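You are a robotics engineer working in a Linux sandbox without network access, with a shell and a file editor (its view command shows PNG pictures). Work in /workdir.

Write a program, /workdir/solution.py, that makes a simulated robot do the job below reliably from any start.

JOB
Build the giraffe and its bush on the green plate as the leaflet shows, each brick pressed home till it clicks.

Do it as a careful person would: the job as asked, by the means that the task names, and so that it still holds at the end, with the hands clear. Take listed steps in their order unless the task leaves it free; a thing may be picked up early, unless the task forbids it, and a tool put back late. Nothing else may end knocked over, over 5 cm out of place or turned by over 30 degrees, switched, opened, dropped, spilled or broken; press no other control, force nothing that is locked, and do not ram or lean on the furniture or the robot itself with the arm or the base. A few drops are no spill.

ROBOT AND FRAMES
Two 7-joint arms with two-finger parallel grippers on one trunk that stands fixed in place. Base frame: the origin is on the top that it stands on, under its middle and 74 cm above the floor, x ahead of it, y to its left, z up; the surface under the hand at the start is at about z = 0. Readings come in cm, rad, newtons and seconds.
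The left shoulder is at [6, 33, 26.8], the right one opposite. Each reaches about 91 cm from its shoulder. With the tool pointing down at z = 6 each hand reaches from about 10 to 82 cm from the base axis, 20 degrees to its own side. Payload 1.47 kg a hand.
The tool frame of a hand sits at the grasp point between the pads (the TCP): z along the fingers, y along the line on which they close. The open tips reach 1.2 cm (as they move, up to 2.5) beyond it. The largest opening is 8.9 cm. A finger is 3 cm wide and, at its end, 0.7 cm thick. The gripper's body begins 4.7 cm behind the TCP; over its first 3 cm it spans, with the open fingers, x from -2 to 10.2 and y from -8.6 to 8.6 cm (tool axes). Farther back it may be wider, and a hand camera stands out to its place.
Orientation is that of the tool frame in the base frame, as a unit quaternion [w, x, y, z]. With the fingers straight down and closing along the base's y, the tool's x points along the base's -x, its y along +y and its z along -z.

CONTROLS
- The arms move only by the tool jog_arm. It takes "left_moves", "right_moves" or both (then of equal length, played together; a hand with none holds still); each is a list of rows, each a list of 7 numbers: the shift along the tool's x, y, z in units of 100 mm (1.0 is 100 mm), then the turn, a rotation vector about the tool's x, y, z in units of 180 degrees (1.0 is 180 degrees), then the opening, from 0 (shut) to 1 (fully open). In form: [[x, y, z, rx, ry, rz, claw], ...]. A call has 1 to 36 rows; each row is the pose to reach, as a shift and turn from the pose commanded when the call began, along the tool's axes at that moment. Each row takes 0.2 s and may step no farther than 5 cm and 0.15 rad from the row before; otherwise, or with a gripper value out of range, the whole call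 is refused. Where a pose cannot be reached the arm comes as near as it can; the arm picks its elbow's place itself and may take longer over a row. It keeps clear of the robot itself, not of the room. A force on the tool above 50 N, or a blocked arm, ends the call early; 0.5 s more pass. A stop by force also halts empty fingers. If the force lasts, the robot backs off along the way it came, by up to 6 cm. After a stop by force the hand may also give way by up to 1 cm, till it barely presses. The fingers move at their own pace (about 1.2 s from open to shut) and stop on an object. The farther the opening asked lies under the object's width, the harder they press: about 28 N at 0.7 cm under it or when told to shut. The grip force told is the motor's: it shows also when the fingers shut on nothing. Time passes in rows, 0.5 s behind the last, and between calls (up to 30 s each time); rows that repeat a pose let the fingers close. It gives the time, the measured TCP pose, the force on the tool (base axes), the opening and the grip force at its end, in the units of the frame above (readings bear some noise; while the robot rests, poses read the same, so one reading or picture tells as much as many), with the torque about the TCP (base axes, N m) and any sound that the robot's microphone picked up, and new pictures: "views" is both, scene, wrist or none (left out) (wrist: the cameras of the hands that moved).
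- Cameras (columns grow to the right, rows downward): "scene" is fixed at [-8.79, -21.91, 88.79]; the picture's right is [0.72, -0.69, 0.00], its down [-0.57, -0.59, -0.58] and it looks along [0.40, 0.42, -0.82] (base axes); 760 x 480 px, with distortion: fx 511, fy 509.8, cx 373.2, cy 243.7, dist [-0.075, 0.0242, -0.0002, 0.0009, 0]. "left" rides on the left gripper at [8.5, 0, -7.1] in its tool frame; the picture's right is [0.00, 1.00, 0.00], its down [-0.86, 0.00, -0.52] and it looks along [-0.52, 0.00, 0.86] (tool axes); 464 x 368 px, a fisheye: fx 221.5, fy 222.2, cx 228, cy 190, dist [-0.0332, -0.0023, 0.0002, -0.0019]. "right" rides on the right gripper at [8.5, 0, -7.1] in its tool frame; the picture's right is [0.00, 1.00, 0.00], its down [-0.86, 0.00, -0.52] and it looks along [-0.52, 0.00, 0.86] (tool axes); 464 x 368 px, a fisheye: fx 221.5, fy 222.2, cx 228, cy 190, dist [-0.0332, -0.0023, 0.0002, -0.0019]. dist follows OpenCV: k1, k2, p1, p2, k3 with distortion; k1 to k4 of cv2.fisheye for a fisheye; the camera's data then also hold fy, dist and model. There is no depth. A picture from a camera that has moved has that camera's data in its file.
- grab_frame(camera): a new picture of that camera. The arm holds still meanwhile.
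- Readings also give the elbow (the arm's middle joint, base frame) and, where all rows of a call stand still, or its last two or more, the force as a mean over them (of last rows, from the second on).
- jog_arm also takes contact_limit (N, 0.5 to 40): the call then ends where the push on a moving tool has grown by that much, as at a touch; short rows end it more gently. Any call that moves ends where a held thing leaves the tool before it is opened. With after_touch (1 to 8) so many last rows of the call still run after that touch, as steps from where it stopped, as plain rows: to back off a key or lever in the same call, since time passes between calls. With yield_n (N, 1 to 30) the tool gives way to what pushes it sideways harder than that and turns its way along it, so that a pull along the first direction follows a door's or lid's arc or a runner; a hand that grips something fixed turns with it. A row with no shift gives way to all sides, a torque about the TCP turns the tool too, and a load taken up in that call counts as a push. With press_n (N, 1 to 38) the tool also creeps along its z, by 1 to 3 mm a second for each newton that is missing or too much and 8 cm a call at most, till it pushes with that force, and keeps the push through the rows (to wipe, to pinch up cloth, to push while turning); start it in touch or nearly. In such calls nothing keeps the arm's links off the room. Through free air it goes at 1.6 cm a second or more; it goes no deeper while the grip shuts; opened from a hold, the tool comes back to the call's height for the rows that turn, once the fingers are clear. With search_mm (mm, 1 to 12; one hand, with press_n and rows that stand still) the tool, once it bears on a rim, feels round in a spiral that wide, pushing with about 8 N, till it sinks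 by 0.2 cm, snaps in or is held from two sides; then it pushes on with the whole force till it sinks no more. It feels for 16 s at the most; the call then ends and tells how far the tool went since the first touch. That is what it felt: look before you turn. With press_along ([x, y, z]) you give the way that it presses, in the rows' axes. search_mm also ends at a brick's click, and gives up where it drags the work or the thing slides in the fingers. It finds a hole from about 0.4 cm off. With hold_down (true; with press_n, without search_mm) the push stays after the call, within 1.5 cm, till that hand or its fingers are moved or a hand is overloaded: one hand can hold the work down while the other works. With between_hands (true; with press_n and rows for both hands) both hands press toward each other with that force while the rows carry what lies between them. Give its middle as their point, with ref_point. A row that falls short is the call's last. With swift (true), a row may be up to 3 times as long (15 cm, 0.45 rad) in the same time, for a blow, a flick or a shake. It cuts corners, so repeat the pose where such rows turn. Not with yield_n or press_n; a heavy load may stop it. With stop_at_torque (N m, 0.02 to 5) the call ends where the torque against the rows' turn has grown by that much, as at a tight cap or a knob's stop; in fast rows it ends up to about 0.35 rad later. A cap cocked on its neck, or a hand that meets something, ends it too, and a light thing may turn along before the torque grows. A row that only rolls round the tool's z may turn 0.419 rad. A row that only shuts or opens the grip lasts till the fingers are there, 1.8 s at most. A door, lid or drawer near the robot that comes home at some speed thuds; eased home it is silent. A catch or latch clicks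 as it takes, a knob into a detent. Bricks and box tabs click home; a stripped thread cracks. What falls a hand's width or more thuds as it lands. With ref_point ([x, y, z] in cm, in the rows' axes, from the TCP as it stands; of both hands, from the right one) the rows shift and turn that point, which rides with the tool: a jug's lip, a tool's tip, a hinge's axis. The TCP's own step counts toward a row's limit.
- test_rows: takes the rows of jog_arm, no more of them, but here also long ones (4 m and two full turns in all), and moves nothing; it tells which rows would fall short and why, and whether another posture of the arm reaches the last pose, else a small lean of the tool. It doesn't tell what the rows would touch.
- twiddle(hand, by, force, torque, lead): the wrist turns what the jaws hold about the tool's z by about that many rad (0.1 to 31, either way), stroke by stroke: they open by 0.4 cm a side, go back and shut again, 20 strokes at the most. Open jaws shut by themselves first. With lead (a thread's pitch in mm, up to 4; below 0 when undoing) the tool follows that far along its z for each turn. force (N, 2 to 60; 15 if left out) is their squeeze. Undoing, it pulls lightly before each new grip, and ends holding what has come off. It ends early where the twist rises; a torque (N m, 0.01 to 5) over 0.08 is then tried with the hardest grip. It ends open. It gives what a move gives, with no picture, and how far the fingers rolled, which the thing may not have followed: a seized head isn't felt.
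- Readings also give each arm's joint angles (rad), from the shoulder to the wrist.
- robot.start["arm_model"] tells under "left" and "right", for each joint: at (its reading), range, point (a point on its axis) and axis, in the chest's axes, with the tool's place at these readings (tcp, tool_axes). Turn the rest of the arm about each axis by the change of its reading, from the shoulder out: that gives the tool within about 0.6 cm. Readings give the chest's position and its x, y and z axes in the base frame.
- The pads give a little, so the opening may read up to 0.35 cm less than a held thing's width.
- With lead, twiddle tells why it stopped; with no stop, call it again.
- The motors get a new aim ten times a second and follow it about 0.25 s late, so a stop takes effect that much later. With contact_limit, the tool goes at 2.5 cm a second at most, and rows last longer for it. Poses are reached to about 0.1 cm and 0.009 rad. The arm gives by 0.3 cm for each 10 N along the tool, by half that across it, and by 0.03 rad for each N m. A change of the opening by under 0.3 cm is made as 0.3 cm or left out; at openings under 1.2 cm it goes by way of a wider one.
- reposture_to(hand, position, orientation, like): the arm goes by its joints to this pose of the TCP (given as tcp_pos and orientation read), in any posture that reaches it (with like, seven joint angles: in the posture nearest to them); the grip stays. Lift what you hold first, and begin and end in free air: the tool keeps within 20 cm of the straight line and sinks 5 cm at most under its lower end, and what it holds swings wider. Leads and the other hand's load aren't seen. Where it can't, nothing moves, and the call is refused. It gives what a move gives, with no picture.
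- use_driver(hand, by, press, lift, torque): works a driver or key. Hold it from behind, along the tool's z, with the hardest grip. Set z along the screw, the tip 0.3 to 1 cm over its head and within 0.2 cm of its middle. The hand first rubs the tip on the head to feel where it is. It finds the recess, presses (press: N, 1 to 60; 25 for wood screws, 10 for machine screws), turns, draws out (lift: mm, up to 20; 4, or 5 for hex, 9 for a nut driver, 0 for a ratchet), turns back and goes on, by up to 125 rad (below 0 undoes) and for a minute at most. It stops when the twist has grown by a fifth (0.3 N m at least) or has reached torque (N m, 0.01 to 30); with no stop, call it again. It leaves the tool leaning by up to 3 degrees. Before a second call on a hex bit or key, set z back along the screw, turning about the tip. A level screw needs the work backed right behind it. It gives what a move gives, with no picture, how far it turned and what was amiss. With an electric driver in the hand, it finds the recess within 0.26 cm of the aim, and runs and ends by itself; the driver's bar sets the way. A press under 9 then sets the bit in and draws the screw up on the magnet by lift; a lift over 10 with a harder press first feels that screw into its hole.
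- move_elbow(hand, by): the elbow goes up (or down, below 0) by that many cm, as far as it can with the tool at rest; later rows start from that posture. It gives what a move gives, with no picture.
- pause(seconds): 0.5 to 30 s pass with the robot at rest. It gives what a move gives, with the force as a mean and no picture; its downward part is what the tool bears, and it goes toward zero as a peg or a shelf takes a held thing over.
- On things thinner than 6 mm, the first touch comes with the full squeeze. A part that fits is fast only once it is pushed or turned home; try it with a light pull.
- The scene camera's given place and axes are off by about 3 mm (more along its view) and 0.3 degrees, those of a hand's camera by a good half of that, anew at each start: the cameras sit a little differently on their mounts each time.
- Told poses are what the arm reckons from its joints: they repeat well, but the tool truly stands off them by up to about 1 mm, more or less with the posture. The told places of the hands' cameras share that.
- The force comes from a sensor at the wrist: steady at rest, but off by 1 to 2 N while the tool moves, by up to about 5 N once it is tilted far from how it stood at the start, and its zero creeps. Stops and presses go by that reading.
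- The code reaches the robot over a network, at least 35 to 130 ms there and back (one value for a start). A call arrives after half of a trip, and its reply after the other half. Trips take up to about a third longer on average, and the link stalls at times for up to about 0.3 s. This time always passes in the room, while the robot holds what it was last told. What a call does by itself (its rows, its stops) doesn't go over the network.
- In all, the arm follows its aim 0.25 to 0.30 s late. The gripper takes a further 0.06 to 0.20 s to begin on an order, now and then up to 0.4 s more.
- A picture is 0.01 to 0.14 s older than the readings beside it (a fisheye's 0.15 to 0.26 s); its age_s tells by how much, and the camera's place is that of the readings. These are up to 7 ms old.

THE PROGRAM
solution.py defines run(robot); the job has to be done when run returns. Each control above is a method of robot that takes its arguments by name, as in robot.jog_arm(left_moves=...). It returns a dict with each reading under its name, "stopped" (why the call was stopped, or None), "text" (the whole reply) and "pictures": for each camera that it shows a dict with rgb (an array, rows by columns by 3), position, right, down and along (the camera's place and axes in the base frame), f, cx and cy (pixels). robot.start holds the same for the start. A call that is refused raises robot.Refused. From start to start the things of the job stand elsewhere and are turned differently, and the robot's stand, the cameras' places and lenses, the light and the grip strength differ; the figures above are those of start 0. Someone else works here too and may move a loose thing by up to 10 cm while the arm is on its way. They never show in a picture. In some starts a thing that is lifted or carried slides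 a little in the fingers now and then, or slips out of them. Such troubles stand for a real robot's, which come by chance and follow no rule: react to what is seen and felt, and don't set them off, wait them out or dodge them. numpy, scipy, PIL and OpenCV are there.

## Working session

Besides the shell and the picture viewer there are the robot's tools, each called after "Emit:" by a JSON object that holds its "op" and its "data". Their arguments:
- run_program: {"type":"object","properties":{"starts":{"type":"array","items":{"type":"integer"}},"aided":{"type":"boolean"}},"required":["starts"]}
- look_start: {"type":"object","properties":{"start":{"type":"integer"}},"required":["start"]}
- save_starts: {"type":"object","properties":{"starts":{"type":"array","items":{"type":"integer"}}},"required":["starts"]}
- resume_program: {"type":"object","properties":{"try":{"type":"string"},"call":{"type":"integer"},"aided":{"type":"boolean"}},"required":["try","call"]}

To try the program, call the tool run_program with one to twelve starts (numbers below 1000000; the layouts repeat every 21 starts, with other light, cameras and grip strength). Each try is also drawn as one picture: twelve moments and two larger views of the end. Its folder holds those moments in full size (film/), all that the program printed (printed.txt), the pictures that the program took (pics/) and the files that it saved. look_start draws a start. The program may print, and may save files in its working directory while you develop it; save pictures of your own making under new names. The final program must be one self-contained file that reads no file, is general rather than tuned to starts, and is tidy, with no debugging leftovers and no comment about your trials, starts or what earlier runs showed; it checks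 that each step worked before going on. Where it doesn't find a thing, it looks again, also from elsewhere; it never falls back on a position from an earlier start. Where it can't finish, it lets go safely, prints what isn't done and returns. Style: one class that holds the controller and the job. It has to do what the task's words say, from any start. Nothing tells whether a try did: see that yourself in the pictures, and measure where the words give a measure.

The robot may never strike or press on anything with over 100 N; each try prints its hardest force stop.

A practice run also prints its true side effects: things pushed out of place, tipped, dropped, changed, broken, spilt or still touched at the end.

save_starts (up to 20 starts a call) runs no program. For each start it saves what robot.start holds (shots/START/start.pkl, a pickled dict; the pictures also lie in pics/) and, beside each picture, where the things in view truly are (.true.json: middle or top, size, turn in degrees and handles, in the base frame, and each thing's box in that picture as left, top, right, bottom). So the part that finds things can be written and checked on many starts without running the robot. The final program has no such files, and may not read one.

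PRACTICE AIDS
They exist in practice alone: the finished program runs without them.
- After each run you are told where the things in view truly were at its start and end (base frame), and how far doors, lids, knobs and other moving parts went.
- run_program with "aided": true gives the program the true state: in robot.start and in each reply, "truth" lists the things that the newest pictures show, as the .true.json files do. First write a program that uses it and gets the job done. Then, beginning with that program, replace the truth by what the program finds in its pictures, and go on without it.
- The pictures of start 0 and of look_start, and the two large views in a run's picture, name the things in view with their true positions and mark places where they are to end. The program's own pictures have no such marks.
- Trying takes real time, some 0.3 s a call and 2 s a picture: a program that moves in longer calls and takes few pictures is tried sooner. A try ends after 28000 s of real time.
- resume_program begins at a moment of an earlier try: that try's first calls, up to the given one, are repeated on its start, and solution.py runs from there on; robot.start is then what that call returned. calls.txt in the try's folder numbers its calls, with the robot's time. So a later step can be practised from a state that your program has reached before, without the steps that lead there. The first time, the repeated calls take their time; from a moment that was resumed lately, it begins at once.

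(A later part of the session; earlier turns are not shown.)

```bash
cd /workdir && ls && wc -l src/* && cat src/00_head.py src/10_geom.py
```

```text
dev_tail.py
devlib.py
e1.py
e2.py
e3.py
e4.py
ed.py
final.py
geo.py
h.py
leafall.py
lst.py
mk.sh
mos.py
mos2.py
pics
plotlay.py
runs
shots
solution.py
src
start0
t1.py
t2.py
t3.py
t4.py
t5.pkl
t5.py
t6.py
t7.py
truthlib.py
v
   68 src/00_head.py
   92 src/10_geom.py
   82 src/15_view.py
  109 src/20_fit.py
  238 src/30_find.py
  179 src/40_motion.py
  129 src/50_plan.py
  249 src/60_job.py
 1146 total
"""Builds the brick giraffe and its bush on the green plate.

Lengths are in cm, angles in rad, and a pose is a 4 x 4 matrix. A brick's frame
lies in the middle of its underside, z through the studs, x along its length
(downhill on a sloped brick).
"""
from itertools import product
from types import SimpleNamespace as Record

import cv2
import numpy as np
from scipy.spatial.transform import Rotation

PITCH, LAYER, PLATE = 1.6, 1.92, 0.64
STUD_HEIGHT, STUD_RADIUS, STUD_BORE = 0.44, 0.47, 0.30
PLAY, LIP = 0.015, 0.5

# Studs along, studs across, form.
SHAPES = {
    "plate": (8, 6, "box"), "2x2": (2, 2, "box"), "2x3": (3, 2, "box"), "2x6": (6, 2, "box"),
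    "2x2 slope": (2, 2, "slope"), "2x3 slope": (3, 2, "slope"),
    "2x2 round": (2, 2, "round"), "1x1 round": (1, 1, "round"),
}
KINDS = {
    "green": ["plate"], "lime": ["2x2 round"], "orange": ["2x2"], "brown": ["2x2", "1x1 round"],
    "yellow": ["2x2", "2x2 slope", "2x3", "2x3 slope", "2x6"],
}

# The leaflet's steps in their order: colour, kind, middle on the plate (in studs), layer, quarter turns.
STEPS = [
    ("lime", "2x2 round", 0, -2, 0, 0), ("brown", "2x2", -2, 1, 0, 0), ("brown", "2x2", 2, 1, 0, 0),
    ("yellow", "2x2", -2, 1, 1, 0), ("yellow", "2x2", 2, 1, 1, 0),
    ("yellow", "2x6", 0, 1, 2, 0),
    ("yellow", "2x2 slope", -2, 1, 3, 2), ("orange", "2x2", 0, 1, 3, 0), ("yellow", "2x2", 2, 1, 3, 0),
    ("yellow", "2x2 slope", 0, 1, 4, 2), ("orange", "2x2", 2, 1, 4, 0),
    ("yellow", "2x2", 2, 1, 5, 0), ("orange", "2x2", 2, 1, 6, 0),
    ("yellow", "2x3", 2.5, 1, 7, 0),
    ("yellow", "2x3 slope", 2.5, 1, 8, 0),
    ("brown", "1x1 round", 1.5, 0.5, 9, 0), ("brown", "1x1 round", 1.5, 1.5, 9, 0),
]
LEAFLET_WIDTH, LEAFLET_DEPTH, LEAFLET_RIDGE, LEAFLET_HEIGHT = 42.0, 19.3, 14.4, 26.5

SHOULDERS = {"left": np.array([6.0, 33.0, 0.0]), "right": np.array([6.0, -33.0, 0.0])}
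SIDES = {"left": 1, "right": -1}
FULL_GAP, MAX_TWIST = 8.89, 2.85
SURVEY_HEIGHT, PICK_HOVER, PLACE_HOVER, PLACE_NEAR = 32.0, 6.5, 4.2, 0.75
ARM_LEAN = 0.4


class GiraffeBuilder:
    def __init__(self, robot):
        self.robot, self.reply = robot, robot.start
        self.nudges = [self.pose(nudge[:3], nudge[3:]) for nudge in 1e-4 * np.eye(6)]
        self.shapes = {name: self.make_shape(name) for name in SHAPES}
        self.slots = [Record(colour=colour, shape=self.shapes[name],
                             place=self.pose([x * PITCH, y * PITCH, PLATE + layer * LAYER], [0, 0, turns * np.pi / 2]))
                      for colour, name, x, y, layer, turns in STEPS]
        self.mounts = {}  # each hand camera's pose in its tool frame
        self.gaps = {hand: FULL_GAP for hand in SIDES}  # the openings last asked for
        self.hand = "left"  # the hand at work; the other one is parked
        self.held = None  # the brick in that hand, with its pose in the tool frame
        self.plate = None  # the plate's pose
        self.beyond_reach = []  # hands and tool poses that were found not to go together
        self.built = []  # the slots that are filled
        self.bricks = []  # the loose bricks
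        self.leaflet = None  # the pose of the middle of its front edge, x pointing behind it
        self.table = np.zeros((0, 2))  # places where things were found, so that there is table between them

    # ---------------------------------------------------------------- geometry

    @staticmethod
    def pose(place=(0, 0, 0), turn=(0, 0, 0)):
        """The pose with that origin and that rotation vector."""
        pose = np.eye(4)
        pose[:3, :3] = cv2.Rodrigues(np.array(turn, float))[0]
        pose[:3, 3] = place
        return pose

    @staticmethod
    def carry(pose, points):
        """Points of a pose's frame, in the frame around it."""
        return np.asarray(points) @ pose[:3, :3].T + pose[:3, 3]

    @staticmethod
    def within(pose, points):
        """Points of the frame around a pose, in the pose's frame."""
        return (np.asarray(points) - pose[:3, 3]) @ pose[:3, :3]

    @staticmethod
    def wrap(angle):
        return (angle + np.pi) % (2 * np.pi) - np.pi

    @staticmethod
    def yaw(pose):
        return np.arctan2(pose[1, 0], pose[0, 0])

    def spun(self, pose, angle):
        """A pose turned about its own z."""
        return pose @ self.pose(turn=[0, 0, angle])

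    def raised(self, pose, height):
        return self.pose([0, 0, height]) @ pose

    def flat(self, pose):
        """A pose set level on the table."""
        return self.pose([*pose[:2, 3], 0], [0, 0, self.yaw(pose)])

    @staticmethod
    def between(start, goal):
        """The shift and the rotation vector from one pose to another, in the first one's axes."""
        change = np.linalg.inv(start) @ goal
        return change[:3, 3], Rotation.from_matrix(change[:3, :3]).as_rotvec()

    @staticmethod
    def line(a, b, weight=1.0, step=0.2):
        """Edge samples (point, tangent, weight) along a line, short of its ends."""
        a, b = np.array(a, float), np.array(b, float)
        length = np.linalg.norm(b - a)
        along = np.linspace(0.14, length - 0.14, max(2, int(length / step)))[:, None]
        tangent = (b - a) / length
        return np.hstack([a + along * tangent, np.tile([*tangent, weight], (len(along), 1))])

    @staticmethod
    def ring(middle, radius, count, weight=1.0):
        """Edge samples round a level circle."""
        angle = (np.arange(count) + 0.5) * 2 * np.pi / count
        cos, sin, zero = np.cos(angle), np.sin(angle), np.zeros(count)
        return np.c_[middle + radius * np.c_[cos, sin, zero], -sin, cos, zero, zero + weight]

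    def make_shape(self, name):
        """The solid and the edges of one kind of brick."""
        long, wide, form = SHAPES[name]
        x, y = long * PITCH / 2 - PLAY, wide * PITCH / 2 - PLAY
        top = PLATE if name == "plate" else LAYER
        studs = np.array([[(i - (long - 1) / 2) * PITCH, (j - (wide - 1) / 2) * PITCH, top + STUD_HEIGHT]
                          for i in range(1 if form == "slope" else long) for j in range(wide)])
        edges, planes = [], [[0, 1, 0, y], [0, -1, 0, y]]
        if form == "round":
            edges = [self.ring([0, 0, z], x, 24 * long) for z in (0, top)]
            corners = np.vstack(edges)[:, :3]
            planes = [[*normal, x] for normal in self.ring([0, 0, 0], 1, 32)[:, :3]]
            planes += [[0, 0, 1, top], [0, 0, -1, 0]]
        else:
            profile = [(-x, 0), (x, 0), (x, top), (-x, top)]
            if form == "slope":
                profile[2:3] = [(x, LIP), (PITCH - PLAY - x, top)]
            for (ax, az), (bx, bz) in zip(profile, profile[1:] + profile[:1]):
                edges += [self.line((ax, side, az), (bx, side, bz)) for side in (-y, y)]
                edges.append(self.line((ax, -y, az), (ax, y, az)))
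                normal = np.array([bz - az, 0, ax - bx]) / np.hypot(bz - az, ax - bx)
                planes.append([*normal, normal @ (ax, 0, az)])
            corners = np.array([(px, side, pz) for px, pz in profile for side in (-y, y)])
        edges += [self.ring(stud, STUD_BORE, 10, 0.3) for stud in studs]
        rims = np.vstack([self.ring(stud, STUD_RADIUS, 10)[:, :3] for stud in studs])
        twins = 1 if form == "slope" else 4 if long == wide else 2
        edges = np.vstack(edges)
        return Record(name=name, form=form, half=np.array([x, y]), top=top, twins=twins, studs=studs, edges=edges,
                      corners=corners, outline=np.vstack([corners, rims]), planes=np.array(planes, float),
                      skin=np.vstack([corners, rims[::2], edges[edges[:, 6] == 1][::2, :3]]))
```

```bash
cd /workdir && cat src/15_view.py src/20_fit.py
```

```text
    # -------------------------------------------------- gripper and hand camera

    @staticmethod
    def tip(gap):
        """How far the finger tips reach beyond the TCP at this opening."""
        return np.sqrt(5.5 ** 2 - (gap / 2 - 0.9) ** 2) - 3.0

    def gripper_boxes(self, gap):
        """Low and high corners, in the tool frame, of boxes round the fingers and then the body."""
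        tip, inner = self.tip(gap), gap / 2
        finger = np.array([[[-1.6, inner, tip - 2.0], [1.6, inner + 0.7, tip]],
                           [[-1.6, inner, -4.7], [1.6, inner + 1.3, tip - 2.0]],
                           [[-1.9, inner, -4.7], [1.9, inner + 2.0, tip - 3.9]],
                           [[-1.9, inner, -4.7], [1.9, min(inner + 4.3, 8.6), tip - 5.0]]])
        span = min(max(inner + 4.3, 6.4), 8.6)
        body = [[[-2.2, -span, -8.0], [2.2, span, -4.7]], [[0, -3.5, -11.0], [11.0, 3.5, -4.7]],
                [[-5.0, -6.0, -32.0], [5.0, 6.0, -7.7]]]
        return np.vstack([finger, np.sort(finger * [1, -1, 1], axis=1), body])

    @staticmethod
    def box_corners(boxes):
        return np.array([list(product(*box.T)) for box in boxes])

    def finger_edges(self, gap):
        """The outline of the finger ends as the hand's camera sees it."""
        tip, edges = self.tip(gap) - 0.21, []
        for side in (-1, 1):
            pad, back = side * (gap / 2 + 0.02), side * (gap / 2 + 0.7)
            edges += [self.line((-1.46, pad, tip - 0.3), (-1.46, pad, tip - 2.4)),
                      self.line((-1.1, pad, tip), (1.0, pad, tip)),
                      self.line((1.6, back, tip - 0.2), (1.6, back, tip - 1.6)),
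                      self.line((1.58, pad + side * 0.08, tip - 0.1), (1.58, back - side * 0.1, tip - 0.1), 2, 0.12)]
        return np.vstack(edges)

    @staticmethod
    def told_tool(reply, hand):
        """The tool's pose in a reply."""
        w, x, y, z = reply[hand + "_orientation"]
        tool = np.eye(4)
        tool[:3, :3], tool[:3, 3] = Rotation.from_quat([x, y, z, w]).as_matrix(), reply[hand + "_tcp_pos"]
        return tool

    def make_view(self, reply, hand):
        """A hand camera's picture with its geometry and the part of it that the gripper leaves clear."""
        picture, tool = reply["pictures"][hand], self.told_tool(reply, hand)
        if hand not in self.mounts:
            axes = Rotation.from_matrix(np.c_[picture["right"], picture["down"], picture["along"]])
            self.mounts[hand] = np.linalg.inv(tool) @ self.pose(picture["position"], axes.as_rotvec())
        rgb = np.asarray(picture["rgb"], np.float32)
        view = Record(tool=tool, eye=tool @ self.mounts[hand], gap=reply[hand + "_finger_gap"], clock=reply["clock"],
                      smooth=cv2.GaussianBlur(rgb, (0, 0), 0.6), dist=np.array(picture["dist"]),
                      focal=np.array([picture["f"], picture["fy"]]), centre=np.array([picture["cx"], picture["cy"]]))
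        covered = np.ones(rgb.shape[:2], np.uint8)
        cv2.circle(covered, tuple(np.int32(view.centre)), int(view.focal[0]), 0, -1)
        covered[:2] = covered[int(self.project(view, self.carry(tool, [1.9, 0, -4.4]))[1]):] = 1
        for corners in self.box_corners(self.gripper_boxes(view.gap)[:8]):
            self.paint(covered, self.project(view, self.carry(tool, corners)))
        view.clear = 1 - cv2.dilate(covered, np.ones((3, 3), np.uint8))
        view.colours = self.sort_colours(view)
        soft = np.log(view.smooth + 25)
        view.relief = np.linalg.norm(soft - cv2.medianBlur(soft, 5), axis=2) + 1e-4
        return view

    @staticmethod
    def paint(mask, pixels, value=1):
        """Fills the convex hull of these pixels."""
        cv2.fillConvexPoly(mask, cv2.convexHull(np.int32(np.round(pixels * 16))), value, cv2.LINE_8, 4)
        return mask

    def calibrate(self, hand, replies):
        """Corrects where the camera sits on the hand, from how the fingers lie in its pictures."""
        fits = []
        for reply in replies:
            view = self.make_view(reply, hand)
            edges = self.finger_edges(view.gap)
            for depth in (-0.5, 0, 0.5):
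                fit = self.fit(view, view.tool @ self.pose([0, 0, depth]), lambda pose: edges,
                               [0.5] * 3 + [1e-4] * 3, (8, 6, 4, 2.5, 1.5, 1.5))
                fits.append((fit.score, self.within(view.tool, fit.pose[:3, 3])))
        best = max(score for score, _ in fits)
        self.mounts[hand][:3, 3] -= np.median([shift for score, shift in fits if score > best - 0.1], axis=0)

    # ------------------------------------------------- fitting models to edges

    def project(self, view, points):
        """Where points of the base frame lie in a hand camera's picture."""
        seen = self.within(view.eye, points)
        aside = np.hypot(seen[..., 0], seen[..., 1]) + 1e-9
        angle = np.minimum(np.arctan2(aside, seen[..., 2]), 1.5)
        radius = angle * np.polyval([*view.dist[::-1], 1], angle ** 2)
        return seen[..., :2] * (radius / aside)[..., None] * view.focal + view.centre

    def back_project(self, view, pixels, height):
        """Where the rays of these pixels meet a level plane."""
        flat = (np.asarray(pixels, float) - view.centre) / view.focal
        radius = np.linalg.norm(flat, axis=-1, keepdims=True) + 1e-9
        angle = radius
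        for _ in range(6):
            angle = radius / np.polyval([*view.dist[::-1], 1], np.minimum(angle, 1.4) ** 2)
        ray = np.concatenate([flat / radius * np.sin(angle), np.cos(angle)], -1) @ view.eye[:3, :3].T
        return view.eye[:3, 3] + ray * (height - view.eye[2, 3]) / np.minimum(ray[..., 2:], -1e-3)

    @staticmethod
    def sample(image, pixels, mode=cv2.INTER_NEAREST):
        """An image's values at pixels given in an array of any shape; zero outside."""
        flat = pixels.reshape(-1, 2).astype(np.float32)
        grid = np.vstack([flat, np.zeros((1024 - len(flat) % 1024, 2), np.float32)]).reshape(-1, 1024, 2)
        values = cv2.remap(image, grid, None, mode).reshape(-1, *image.shape[2:])
        return values[:len(flat)].reshape(pixels.shape[:-1] + image.shape[2:])

    def hidden(self, view, points, shape, pose):
        """Which points a brick hides from the camera."""
        start = self.within(pose, points)
        way = self.within(pose, view.eye[:3, 3]) - start
        room = shape.planes[:, 3] - 0.012 - start @ shape.planes[:, :3].T
        rate = way @ shape.planes[:, :3].T + 1e-12
        enter = np.where(rate < 0, room / rate, 0).max(1)
        leave = np.where(rate > 0, room / rate, 1).min(1)
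        hidden = np.maximum(enter, 0) < leave
        for share in (0.02, 0.5, 0.95):
            along = (shape.top + share * STUD_HEIGHT - start[:, 2]) / (way[:, 2] + 1e-12)
            crossing = start[:, :2] + along[:, None] * way[:, :2]
            apart = np.linalg.norm(crossing[:, None] - shape.studs[:, :2], axis=2).min(1)
            hidden |= (along > 0) & (along < 1) & (apart < STUD_RADIUS + 0.05)
        return hidden

    def visible_edges(self, view, pose, parts, others, clear):
        """The edge samples of parts (shape, pose within pose) that the view shows."""
        found = []
        for shape, place in parts:
            edges = shape.edges
            if shape.form == "round":
                eye = self.within(pose @ place, view.eye[:3, 3])
                spread = np.arccos(min(1, shape.half[0] / (np.hypot(*eye[:2]) + 1e-9)))
                for angle in np.arctan2(eye[1], eye[0]) + np.array([-spread, spread]):
                    foot = shape.half[0] * np.array([np.cos(angle), np.sin(angle), 0])
                    edges = np.vstack([edges, self.line(foot, foot + [0, 0, shape.top])])
            found.append(np.c_[self.carry(place, edges[:, :3]), edges[:, 3:6] @ place[:3, :3].T, edges[:, 6]])
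        edges = np.vstack(found)
        edges = edges[self.sample(clear, self.project(view, self.carry(pose, edges[:, :3]))) > 0]
        for shape, place in [(shape, pose @ place) for shape, place in parts] + list(others):
            edges = edges[~self.hidden(view, self.carry(pose, edges[:, :3]), shape, place)]
        return edges

    def match_edges(self, view, pose, edges, reach):
        """For each sample: pixels to the nearest edge, its strength, and how the pose moves the sample."""
        pixels = self.project(view, self.carry(pose, edges[:, :3]))
        along = self.project(view, self.carry(pose, edges[:, :3] + 0.01 * edges[:, 3:6])) - pixels
        scale = np.linalg.norm(along, axis=1, keepdims=True) + 1e-9
        along /= scale
        across = along[:, ::-1] * [1, -1]
        steps = np.arange(-reach - 1, reach + 1.1, 0.5)
        probes = pixels[:, None] + steps[:, None] * across[:, None]
        profile = sum(self.sample(view.smooth, probes + shift * along[:, None], cv2.INTER_CUBIC)
                      for shift in (-0.7, 0, 0.7)) / 3
        slope = np.linalg.norm(profile[:, 2:] - profile[:, :-2], axis=2)
        before, here, after = slope[:, :-2], slope[:, 1:-1], slope[:, 2:]
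        steps = steps[2:-2]
        merit = (here > before) * (here >= after) * here / (here + 25) / (1 + (steps / reach) ** 2)
        best = np.arange(len(edges)), merit.argmax(1)
        bend = np.minimum(before[best] - 2 * here[best] + after[best], -1e-6)
        miss = steps[best[1]] + np.clip(0.25 * (before[best] - after[best]) / bend, -0.25, 0.25)
        strength = (merit[best] > 0) * here[best] ** 2 / (here[best] ** 2 + 36)
        moves = np.stack([((self.project(view, self.carry(pose @ nudge, edges[:, :3])) - pixels) * across).sum(1)
                          for nudge in self.nudges], 1) / 1e-4
        return miss, strength, np.minimum(1, scale[:, 0] / 0.06), moves

    def fit(self, view, guess, edges_at, spread, reaches=(4, 2.5, 1.5, 1.5)):
        """Moves a model from guess onto the picture's edges.

        spread tells how far it may be off along and about its own axes. Gives the pose,
        the share of its edges that were found and the number of samples in sight.
        """
        stiffness = np.diag(1 / np.square(spread))
        change, pose, score, edges = np.zeros(6), guess, 0.0, []
        for reach in reaches:
            edges = edges_at(pose)
            if len(edges) < 12:
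                return Record(pose=guess, score=0.0, count=0)
            miss, strength, size, moves = self.match_edges(view, pose, edges, reach)
            worth = edges[:, 6] * size
            step = np.zeros(6)
            for width in reach * np.array([0.8, 0.5, 0.3, 0.25]):
                weight = worth * strength / (1 + ((miss - moves @ step) / width) ** 2) ** 2
                step = np.linalg.solve(moves.T @ (moves * weight[:, None]) + stiffness,
                                       moves.T @ (weight * miss) - stiffness @ change)
            change += step
            pose = guess @ self.pose(change[:3], change[3:])
            score = np.average(strength * np.exp(-((miss - moves @ step) / 0.7) ** 2), weights=worth)
        return Record(pose=pose, score=score, count=len(edges))
```

```bash
cd /workdir && cat src/30_find.py
```

```text
    # ---------------------------------------------------------- finding things

    def sort_colours(self, view):
        """A mask for each colour, judged against the table's own colour in this picture."""
        red, green, blue = np.moveaxis(np.log(view.smooth + 6), 2, 0)
        tint = np.dstack([green - red, blue - green, red])
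        pixels = np.argwhere(view.clear[::4, ::4] > 0)[:, ::-1] * 4
        ground = self.back_project(view, pixels, 0)
        near = (np.linalg.norm(ground - view.eye[:3, 3], axis=1) < 1.4 * view.eye[2, 3] + 5) & (ground[:, 0] > 0)
        samples, table = self.sample(tint, pixels[near]), np.array([-0.19, -0.31, 5.2])
        for width in (0.17, 0.1, 0.1):
            alike = (np.abs(samples - table) < [width, 1.3 * width, 0.8]).all(1)
            table = np.median(samples[alike], axis=0) if alike.any() else table
        greener, bluer, lighter = np.moveaxis(tint - table, 2, 0)
        reddish = greener < np.maximum(0.32 * bluer - 0.14, -0.4)
        masks = {"green": greener > np.maximum(0.28 - 0.4 * bluer, 0.27),
                 "brown": (lighter < -0.42) & (greener < -0.07) & (greener > -0.45) & (bluer > -0.3 + 0.3 * lighter),
                 "pale": (bluer > 0.14) & (greener > 0.06) & (lighter > -0.7),
                 "table": (np.abs(greener) < 0.08) & (np.abs(bluer) < 0.17) & (lighter > -0.9)}
        masks["brown"] &= reddish | (bluer > -0.25)
        masks["lime"] = (greener > 0.11) & (bluer < -0.03) & ~masks["green"]
        masks["orange"] = reddish & ~masks["brown"] & (lighter > -0.9)
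        masks["yellow"] = (bluer < -0.27) & (greener < 0.04) & ~reddish
        return {name: mask.astype(np.uint8) & view.clear for name, mask in masks.items()}

    def silhouette(self, view, shape, pose):
        return self.paint(np.zeros_like(view.clear), self.project(view, self.carry(pose, shape.outline)))

    @staticmethod
    def hull(pixels):
        """The convex hull of pixels, its area and its middle."""
        hull = cv2.convexHull(np.float32(pixels))
        moments = cv2.moments(hull)
        area = moments["m00"] + 1e-6
        return hull, area, np.array([moments["m10"], moments["m01"]]) / area

    @staticmethod
    def disc(radius):
        return cv2.getStructuringElement(cv2.MORPH_ELLIPSE, (2 * radius + 1,) * 2)

    def patches(self, view, colour):
        """The hulls of the patches of one colour that have table around them."""
        own = cv2.morphologyEx(view.colours[colour], cv2.MORPH_CLOSE, self.disc(1))
        own = cv2.morphologyEx(own, cv2.MORPH_OPEN, self.disc(1))
        for contour in cv2.findContours(own, cv2.RETR_EXTERNAL, cv2.CHAIN_APPROX_SIMPLE)[0]:
            patch = self.hull(contour)
            if patch[1] >= 16:
                around = self.fringe(self.paint(np.zeros_like(own), patch[0])) & (view.clear > 0)
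                if view.colours["table"][around].sum() > 0.3 * around.sum():
                    yield patch

    def fringe(self, mask):
        return cv2.dilate(mask, self.disc(5)) > cv2.dilate(mask, self.disc(2))

    def guesses(self, view, patch, shape):
        """Poses of a shape on the table whose silhouette is most like the patch, with the likeness."""
        hull, area, middle = patch
        height, found = shape.top / 2, []
        place = self.back_project(view, middle, height)
        step = np.radians(3 if shape.half[0] > 4 else 7.5)
        for turn in [0] if shape.form == "round" else np.arange(0, 2 * np.pi / shape.twins - 0.01, step):
            pose = self.pose([*place[:2], 0], [0, 0, turn])
            outline, size, centre = self.hull(self.project(view, self.carry(pose, shape.outline)))
            pose[:3, 3] += place - self.back_project(view, centre, height)
            shared = cv2.intersectConvexConvex(hull, np.float32(outline + (middle - centre)))[0]
            found.append((shared / (area + size - shared), pose))
        if shape.name == "2x2 round" and found[0][0] > 0.45:
            return [(found[0][0], self.spun(found[0][1], turn * np.pi / 10)) for turn in range(5)]
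        return [guess for i, guess in enumerate(found)
                if guess[0] >= max(found[i - 1][0], found[(i + 1) % len(found)][0], 0.45)]

    def fit_on_table(self, view, guess, parts, reaches):
        """Fits parts that stand together on the table."""
        spread = [0.7, 0.7, 0.004 * view.eye[2, 3], 2e-3, 2e-3, 0.2 if len(parts[0][0].studs) > 1 else 1e-4]
        return self.fit(view, guess, lambda pose: self.visible_edges(view, pose, parts, [], view.clear), spread, reaches)

    def stud_score(self, view, shape, pose):
        """From 0 to 1: whether studs show where this brick has them and a slope looks plain."""
        if shape.form == "round":
            return 1.0
        spots = shape.studs[:, None] + np.vstack([self.ring([0, 0, 0], r, 8)[:, :3] for r in (0.15, 0.35)])
        studs = np.sort(self.sample(view.relief, self.project(view, self.carry(pose, spots))).mean(1))
        if shape.form == "box":
            return min(1.0, studs[:len(studs) // 2].mean() / studs[len(studs) // 2:].mean() / 0.65)
        x, y = shape.half
        face = np.linspace([PITCH - x, 0, LAYER], [x, 0, LIP], 9)[2:-2, None] + np.linspace(
            [0, 0.5 - y, 0], [0, y - 0.5, 0], 9)
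        face = face.reshape(-1, 3)[~self.hidden(view, self.carry(pose, face.reshape(-1, 3)), shape, pose)]
        if len(face) < 10:
            return 0.8
        plain = self.sample(view.relief, self.project(view, self.carry(pose, face))).mean()
        return np.clip((1 - plain / studs.mean()) / 0.55, 0, 1)

    def sighting(self, view, colour, shape, guess):
        """A brick fitted from a guess, with its merit as an account of the picture."""
        fit = self.fit_on_table(view, guess, [(shape, np.eye(4))], (4, 2.5, 1.5, 1.5))
        inside = self.silhouette(view, shape, fit.pose)
        around, own = self.fringe(inside), view.colours[colour] > 0
        inside, merit = inside > 0, 0.0
        if fit.score > 0.38 and view.clear[inside].mean() > 0.85 and own[inside].mean() > 0.15:
            bleached = ~own & (view.smooth[..., 0] > np.percentile(view.smooth[..., 0][around], 40))
            merit = (fit.score + own[inside].mean() + 0.75 * bleached[inside].mean() + 0.04 * shape.half[0]
                     - (own | (view.clear == 0))[around].mean() + 0.3 * self.stud_score(view, shape, fit.pose))
        return Record(colour=colour, shape=shape, pose=self.flat(fit.pose), merit=merit, seen=1,
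                      range=self.range(view, fit.pose), clock=view.clock)

    @staticmethod
    def range(view, pose):
        return np.linalg.norm(pose[:3, 3] - view.eye[:3, 3])

    def overlap(self, one, other):
        """Whether two bricks on the table would share their room."""
        return any((np.abs(self.within(a.pose, self.carry(b.pose, np.vstack([b.shape.studs, [0, 0, 0]])))[:, :2])
                    < a.shape.half + 0.2).all(1).any() for a, b in ((one, other), (other, one)))

    def in_sight(self, view, shape, pose):
        """The share of a thing's outline that lies in the clear part of a view."""
        return self.sample(view.clear, self.project(view, self.carry(pose, shape.outline))).mean()

    def without(self, view, parts):
        """A view with these parts (shape, pose) blanked out."""
        covered = np.zeros_like(view.clear)
        for shape, pose in parts:
            covered |= self.silhouette(view, shape, pose)
        clear = view.clear & (1 - cv2.dilate(covered, self.disc(3)))
        colours = {name: mask & clear for name, mask in view.colours.items()}
        return Record(**{**vars(view), "clear": clear, "colours": colours})

    def is_on_table(self, pose):
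        """Whether a loose thing can stand there."""
        if self.leaflet is not None:
            behind, aside, _ = self.within(self.leaflet, pose[:3, 3])
            if behind > 0 and abs(aside) < LEAFLET_WIDTH / 2:
                return False
        return pose[0, 3] > -8 and min(np.hypot(*(pose[:3, 3] - foot)[:2]) for foot in SHOULDERS.values()) > 6.5

    def forget(self, bricks):
        self.bricks = [brick for brick in self.bricks if not any(brick is gone for gone in bricks)]

    def second_guesses(self, view, old):
        """New sightings of a known brick: as it was, and as any brick with the same footprint."""
        turns = 4 if old.shape.half[0] == old.shape.half[1] else 2
        for shape in (self.shapes[name] for name in KINDS[old.colour]):
            if (shape.half == old.shape.half).all():
                for turn in range(turns // shape.twins):
                    new = self.sighting(view, old.colour, shape, self.spun(old.pose, turn * 2 * np.pi / turns))
                    new.merit += 0.05 * (shape is old.shape and turn == 0)
                    yield new

    def note_bricks(self, view):
        """Brings the list of loose bricks up to date with what a view shows well."""
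        view, limit, found = self.without(view, self.standing()), 1.42 * view.eye[2, 3] + 2, []
        for old in self.bricks:
            if self.range(view, old.pose) < limit and self.in_sight(view, old.shape, old.pose) > 0.85:
                if view.colours[old.colour][self.silhouette(view, old.shape, old.pose) > 0].mean() < 0.06:
                    self.forget([old])
                elif self.range(view, old.pose) < old.range + 6:
                    found += self.second_guesses(view, old)
        for colour in ("yellow", "orange", "brown", "lime"):
            for patch in self.patches(view, colour):
                if np.linalg.norm(self.back_project(view, patch[2], 1) - view.eye[:3, 3]) < limit:
                    guesses = sorted(((like, name, pose) for name in KINDS[colour]
                                      for like, pose in self.guesses(view, patch, self.shapes[name])),
                                     key=lambda guess: -guess[0])
                    found += [self.sighting(view, colour, self.shapes[name], pose)
                              for like, name, pose in guesses[:6] if like > guesses[0][0] - 0.17]
        taken = []
        for new in sorted(found, key=lambda brick: -brick.merit):
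            if new.merit > 1.3 and self.is_on_table(new.pose) and not any(self.overlap(new, other) for other in taken):
                taken.append(new)
                rivals = [old for old in self.bricks if self.overlap(new, old)]
                for old in rivals:
                    old.seen = new.seen = max(new.seen, old.seen + 1)
                if all(new.range < old.range + 6 for old in rivals):
                    self.forget(rivals)
                    self.bricks.append(new)

    def model(self):
        """The plate and what is built on it, as (shape, pose on the plate)."""
        return [(self.shapes["plate"], np.eye(4))] + [(slot.shape, slot.place) for slot in self.built]

    def standing(self):
        return [] if self.plate is None else [(shape, self.plate @ place) for shape, place in self.model()]

    def model_fit(self, view, guess, reaches):
        """The model fitted from a guess; green outside its plate counts against it."""
        fit = self.fit_on_table(view, guess, self.model(), reaches)
        plate = self.silhouette(view, self.shapes["plate"], fit.pose)
        green = view.colours["green"] > 0
        inside = (green & (plate > 0)).sum()
        if fit.count < 60 or inside < 0.12 * (plate & view.clear).sum():
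            fit.score = 0.0
        fit.score -= (green & (cv2.dilate(plate, self.disc(12)) > cv2.dilate(plate, self.disc(2)))).sum() / (inside + 1)
        return fit

    def find_model(self, view):
        """The best fit of the model in a view, where it was or wherever green shows; None if there is none."""
        wide = (10, 7, 4, 2.5, 1.5, 1.5)
        fits = [] if self.plate is None else [self.model_fit(view, self.plate, wide[2:])]
        if not fits or fits[0].score < 0.58:
            guesses = [] if self.plate is None else [self.plate]
            for patch in self.patches(view, "green"):
                for _, pose in sorted(self.guesses(view, patch, self.shapes["plate"]), key=lambda g: -g[0])[:2]:
                    guesses += [pose, self.spun(pose, np.pi)] if self.built else [pose]
            fits += [self.model_fit(view, guess, wide) for guess in guesses if self.is_on_table(guess)]
        best = max(fits, key=lambda fit: fit.score, default=None)
        if best is None or best.score < 0.45:
            return None
        if not self.built and self.plate is not None and best.pose[:2, 0] @ self.plate[:2, 0] < 0:
            best.pose = self.spun(best.pose, np.pi)
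        return best

    def find_leaflet(self, views):
        """The pose of the leaflet's front edge: paper behind it, table before it and at its ends."""
        cell = 0.5
        x, y = np.meshgrid(np.arange(15, 85, cell), np.arange(-80, 80, cell), indexing="ij")
        ground = np.dstack([x, y, 0 * x])
        paper, table, seen = (np.zeros(x.shape, np.float32) for _ in range(3))
        for view in views:
            pixels = self.project(view, ground)
            near = np.linalg.norm(ground - view.eye[:3, 3], axis=2) < 70
            paper += near * self.sample(view.colours["pale"], pixels)
            table += near * self.sample(view.colours["table"], pixels)
            seen += near * self.sample(view.clear, pixels)
        evidence = np.where(table > 0.3 * seen, -1, paper / np.maximum(seen, 1)).astype(np.float32)
        span = np.arange(-27, 27.1, cell)
        around = np.dstack([*np.meshgrid(span, span, indexing="ij"), np.zeros((len(span),) * 2)])
        best = (250, None)
        for turn in np.radians(np.arange(-40, 41, 2)):
            behind, aside, _ = np.moveaxis(self.within(self.pose(turn=[0, 0, turn]), around), 2, 0)
            inner = (behind > 0) & (np.abs(aside) < LEAFLET_WIDTH / 2)
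            band = (np.abs(behind) < 3) & (np.abs(aside) < LEAFLET_WIDTH / 2 + 4)
            match = cv2.filter2D(evidence, -1, np.float32(band * (2 * inner - 1)), borderType=cv2.BORDER_CONSTANT)
            match -= 0.5 * cv2.filter2D(np.maximum(-evidence, 0), -1, np.float32(band), borderType=cv2.BORDER_CONSTANT)
            if match.max() > best[0]:
                best = (match.max(), self.pose(ground.reshape(-1, 3)[match.argmax()], [0, 0, turn]))
        return best[1]
```

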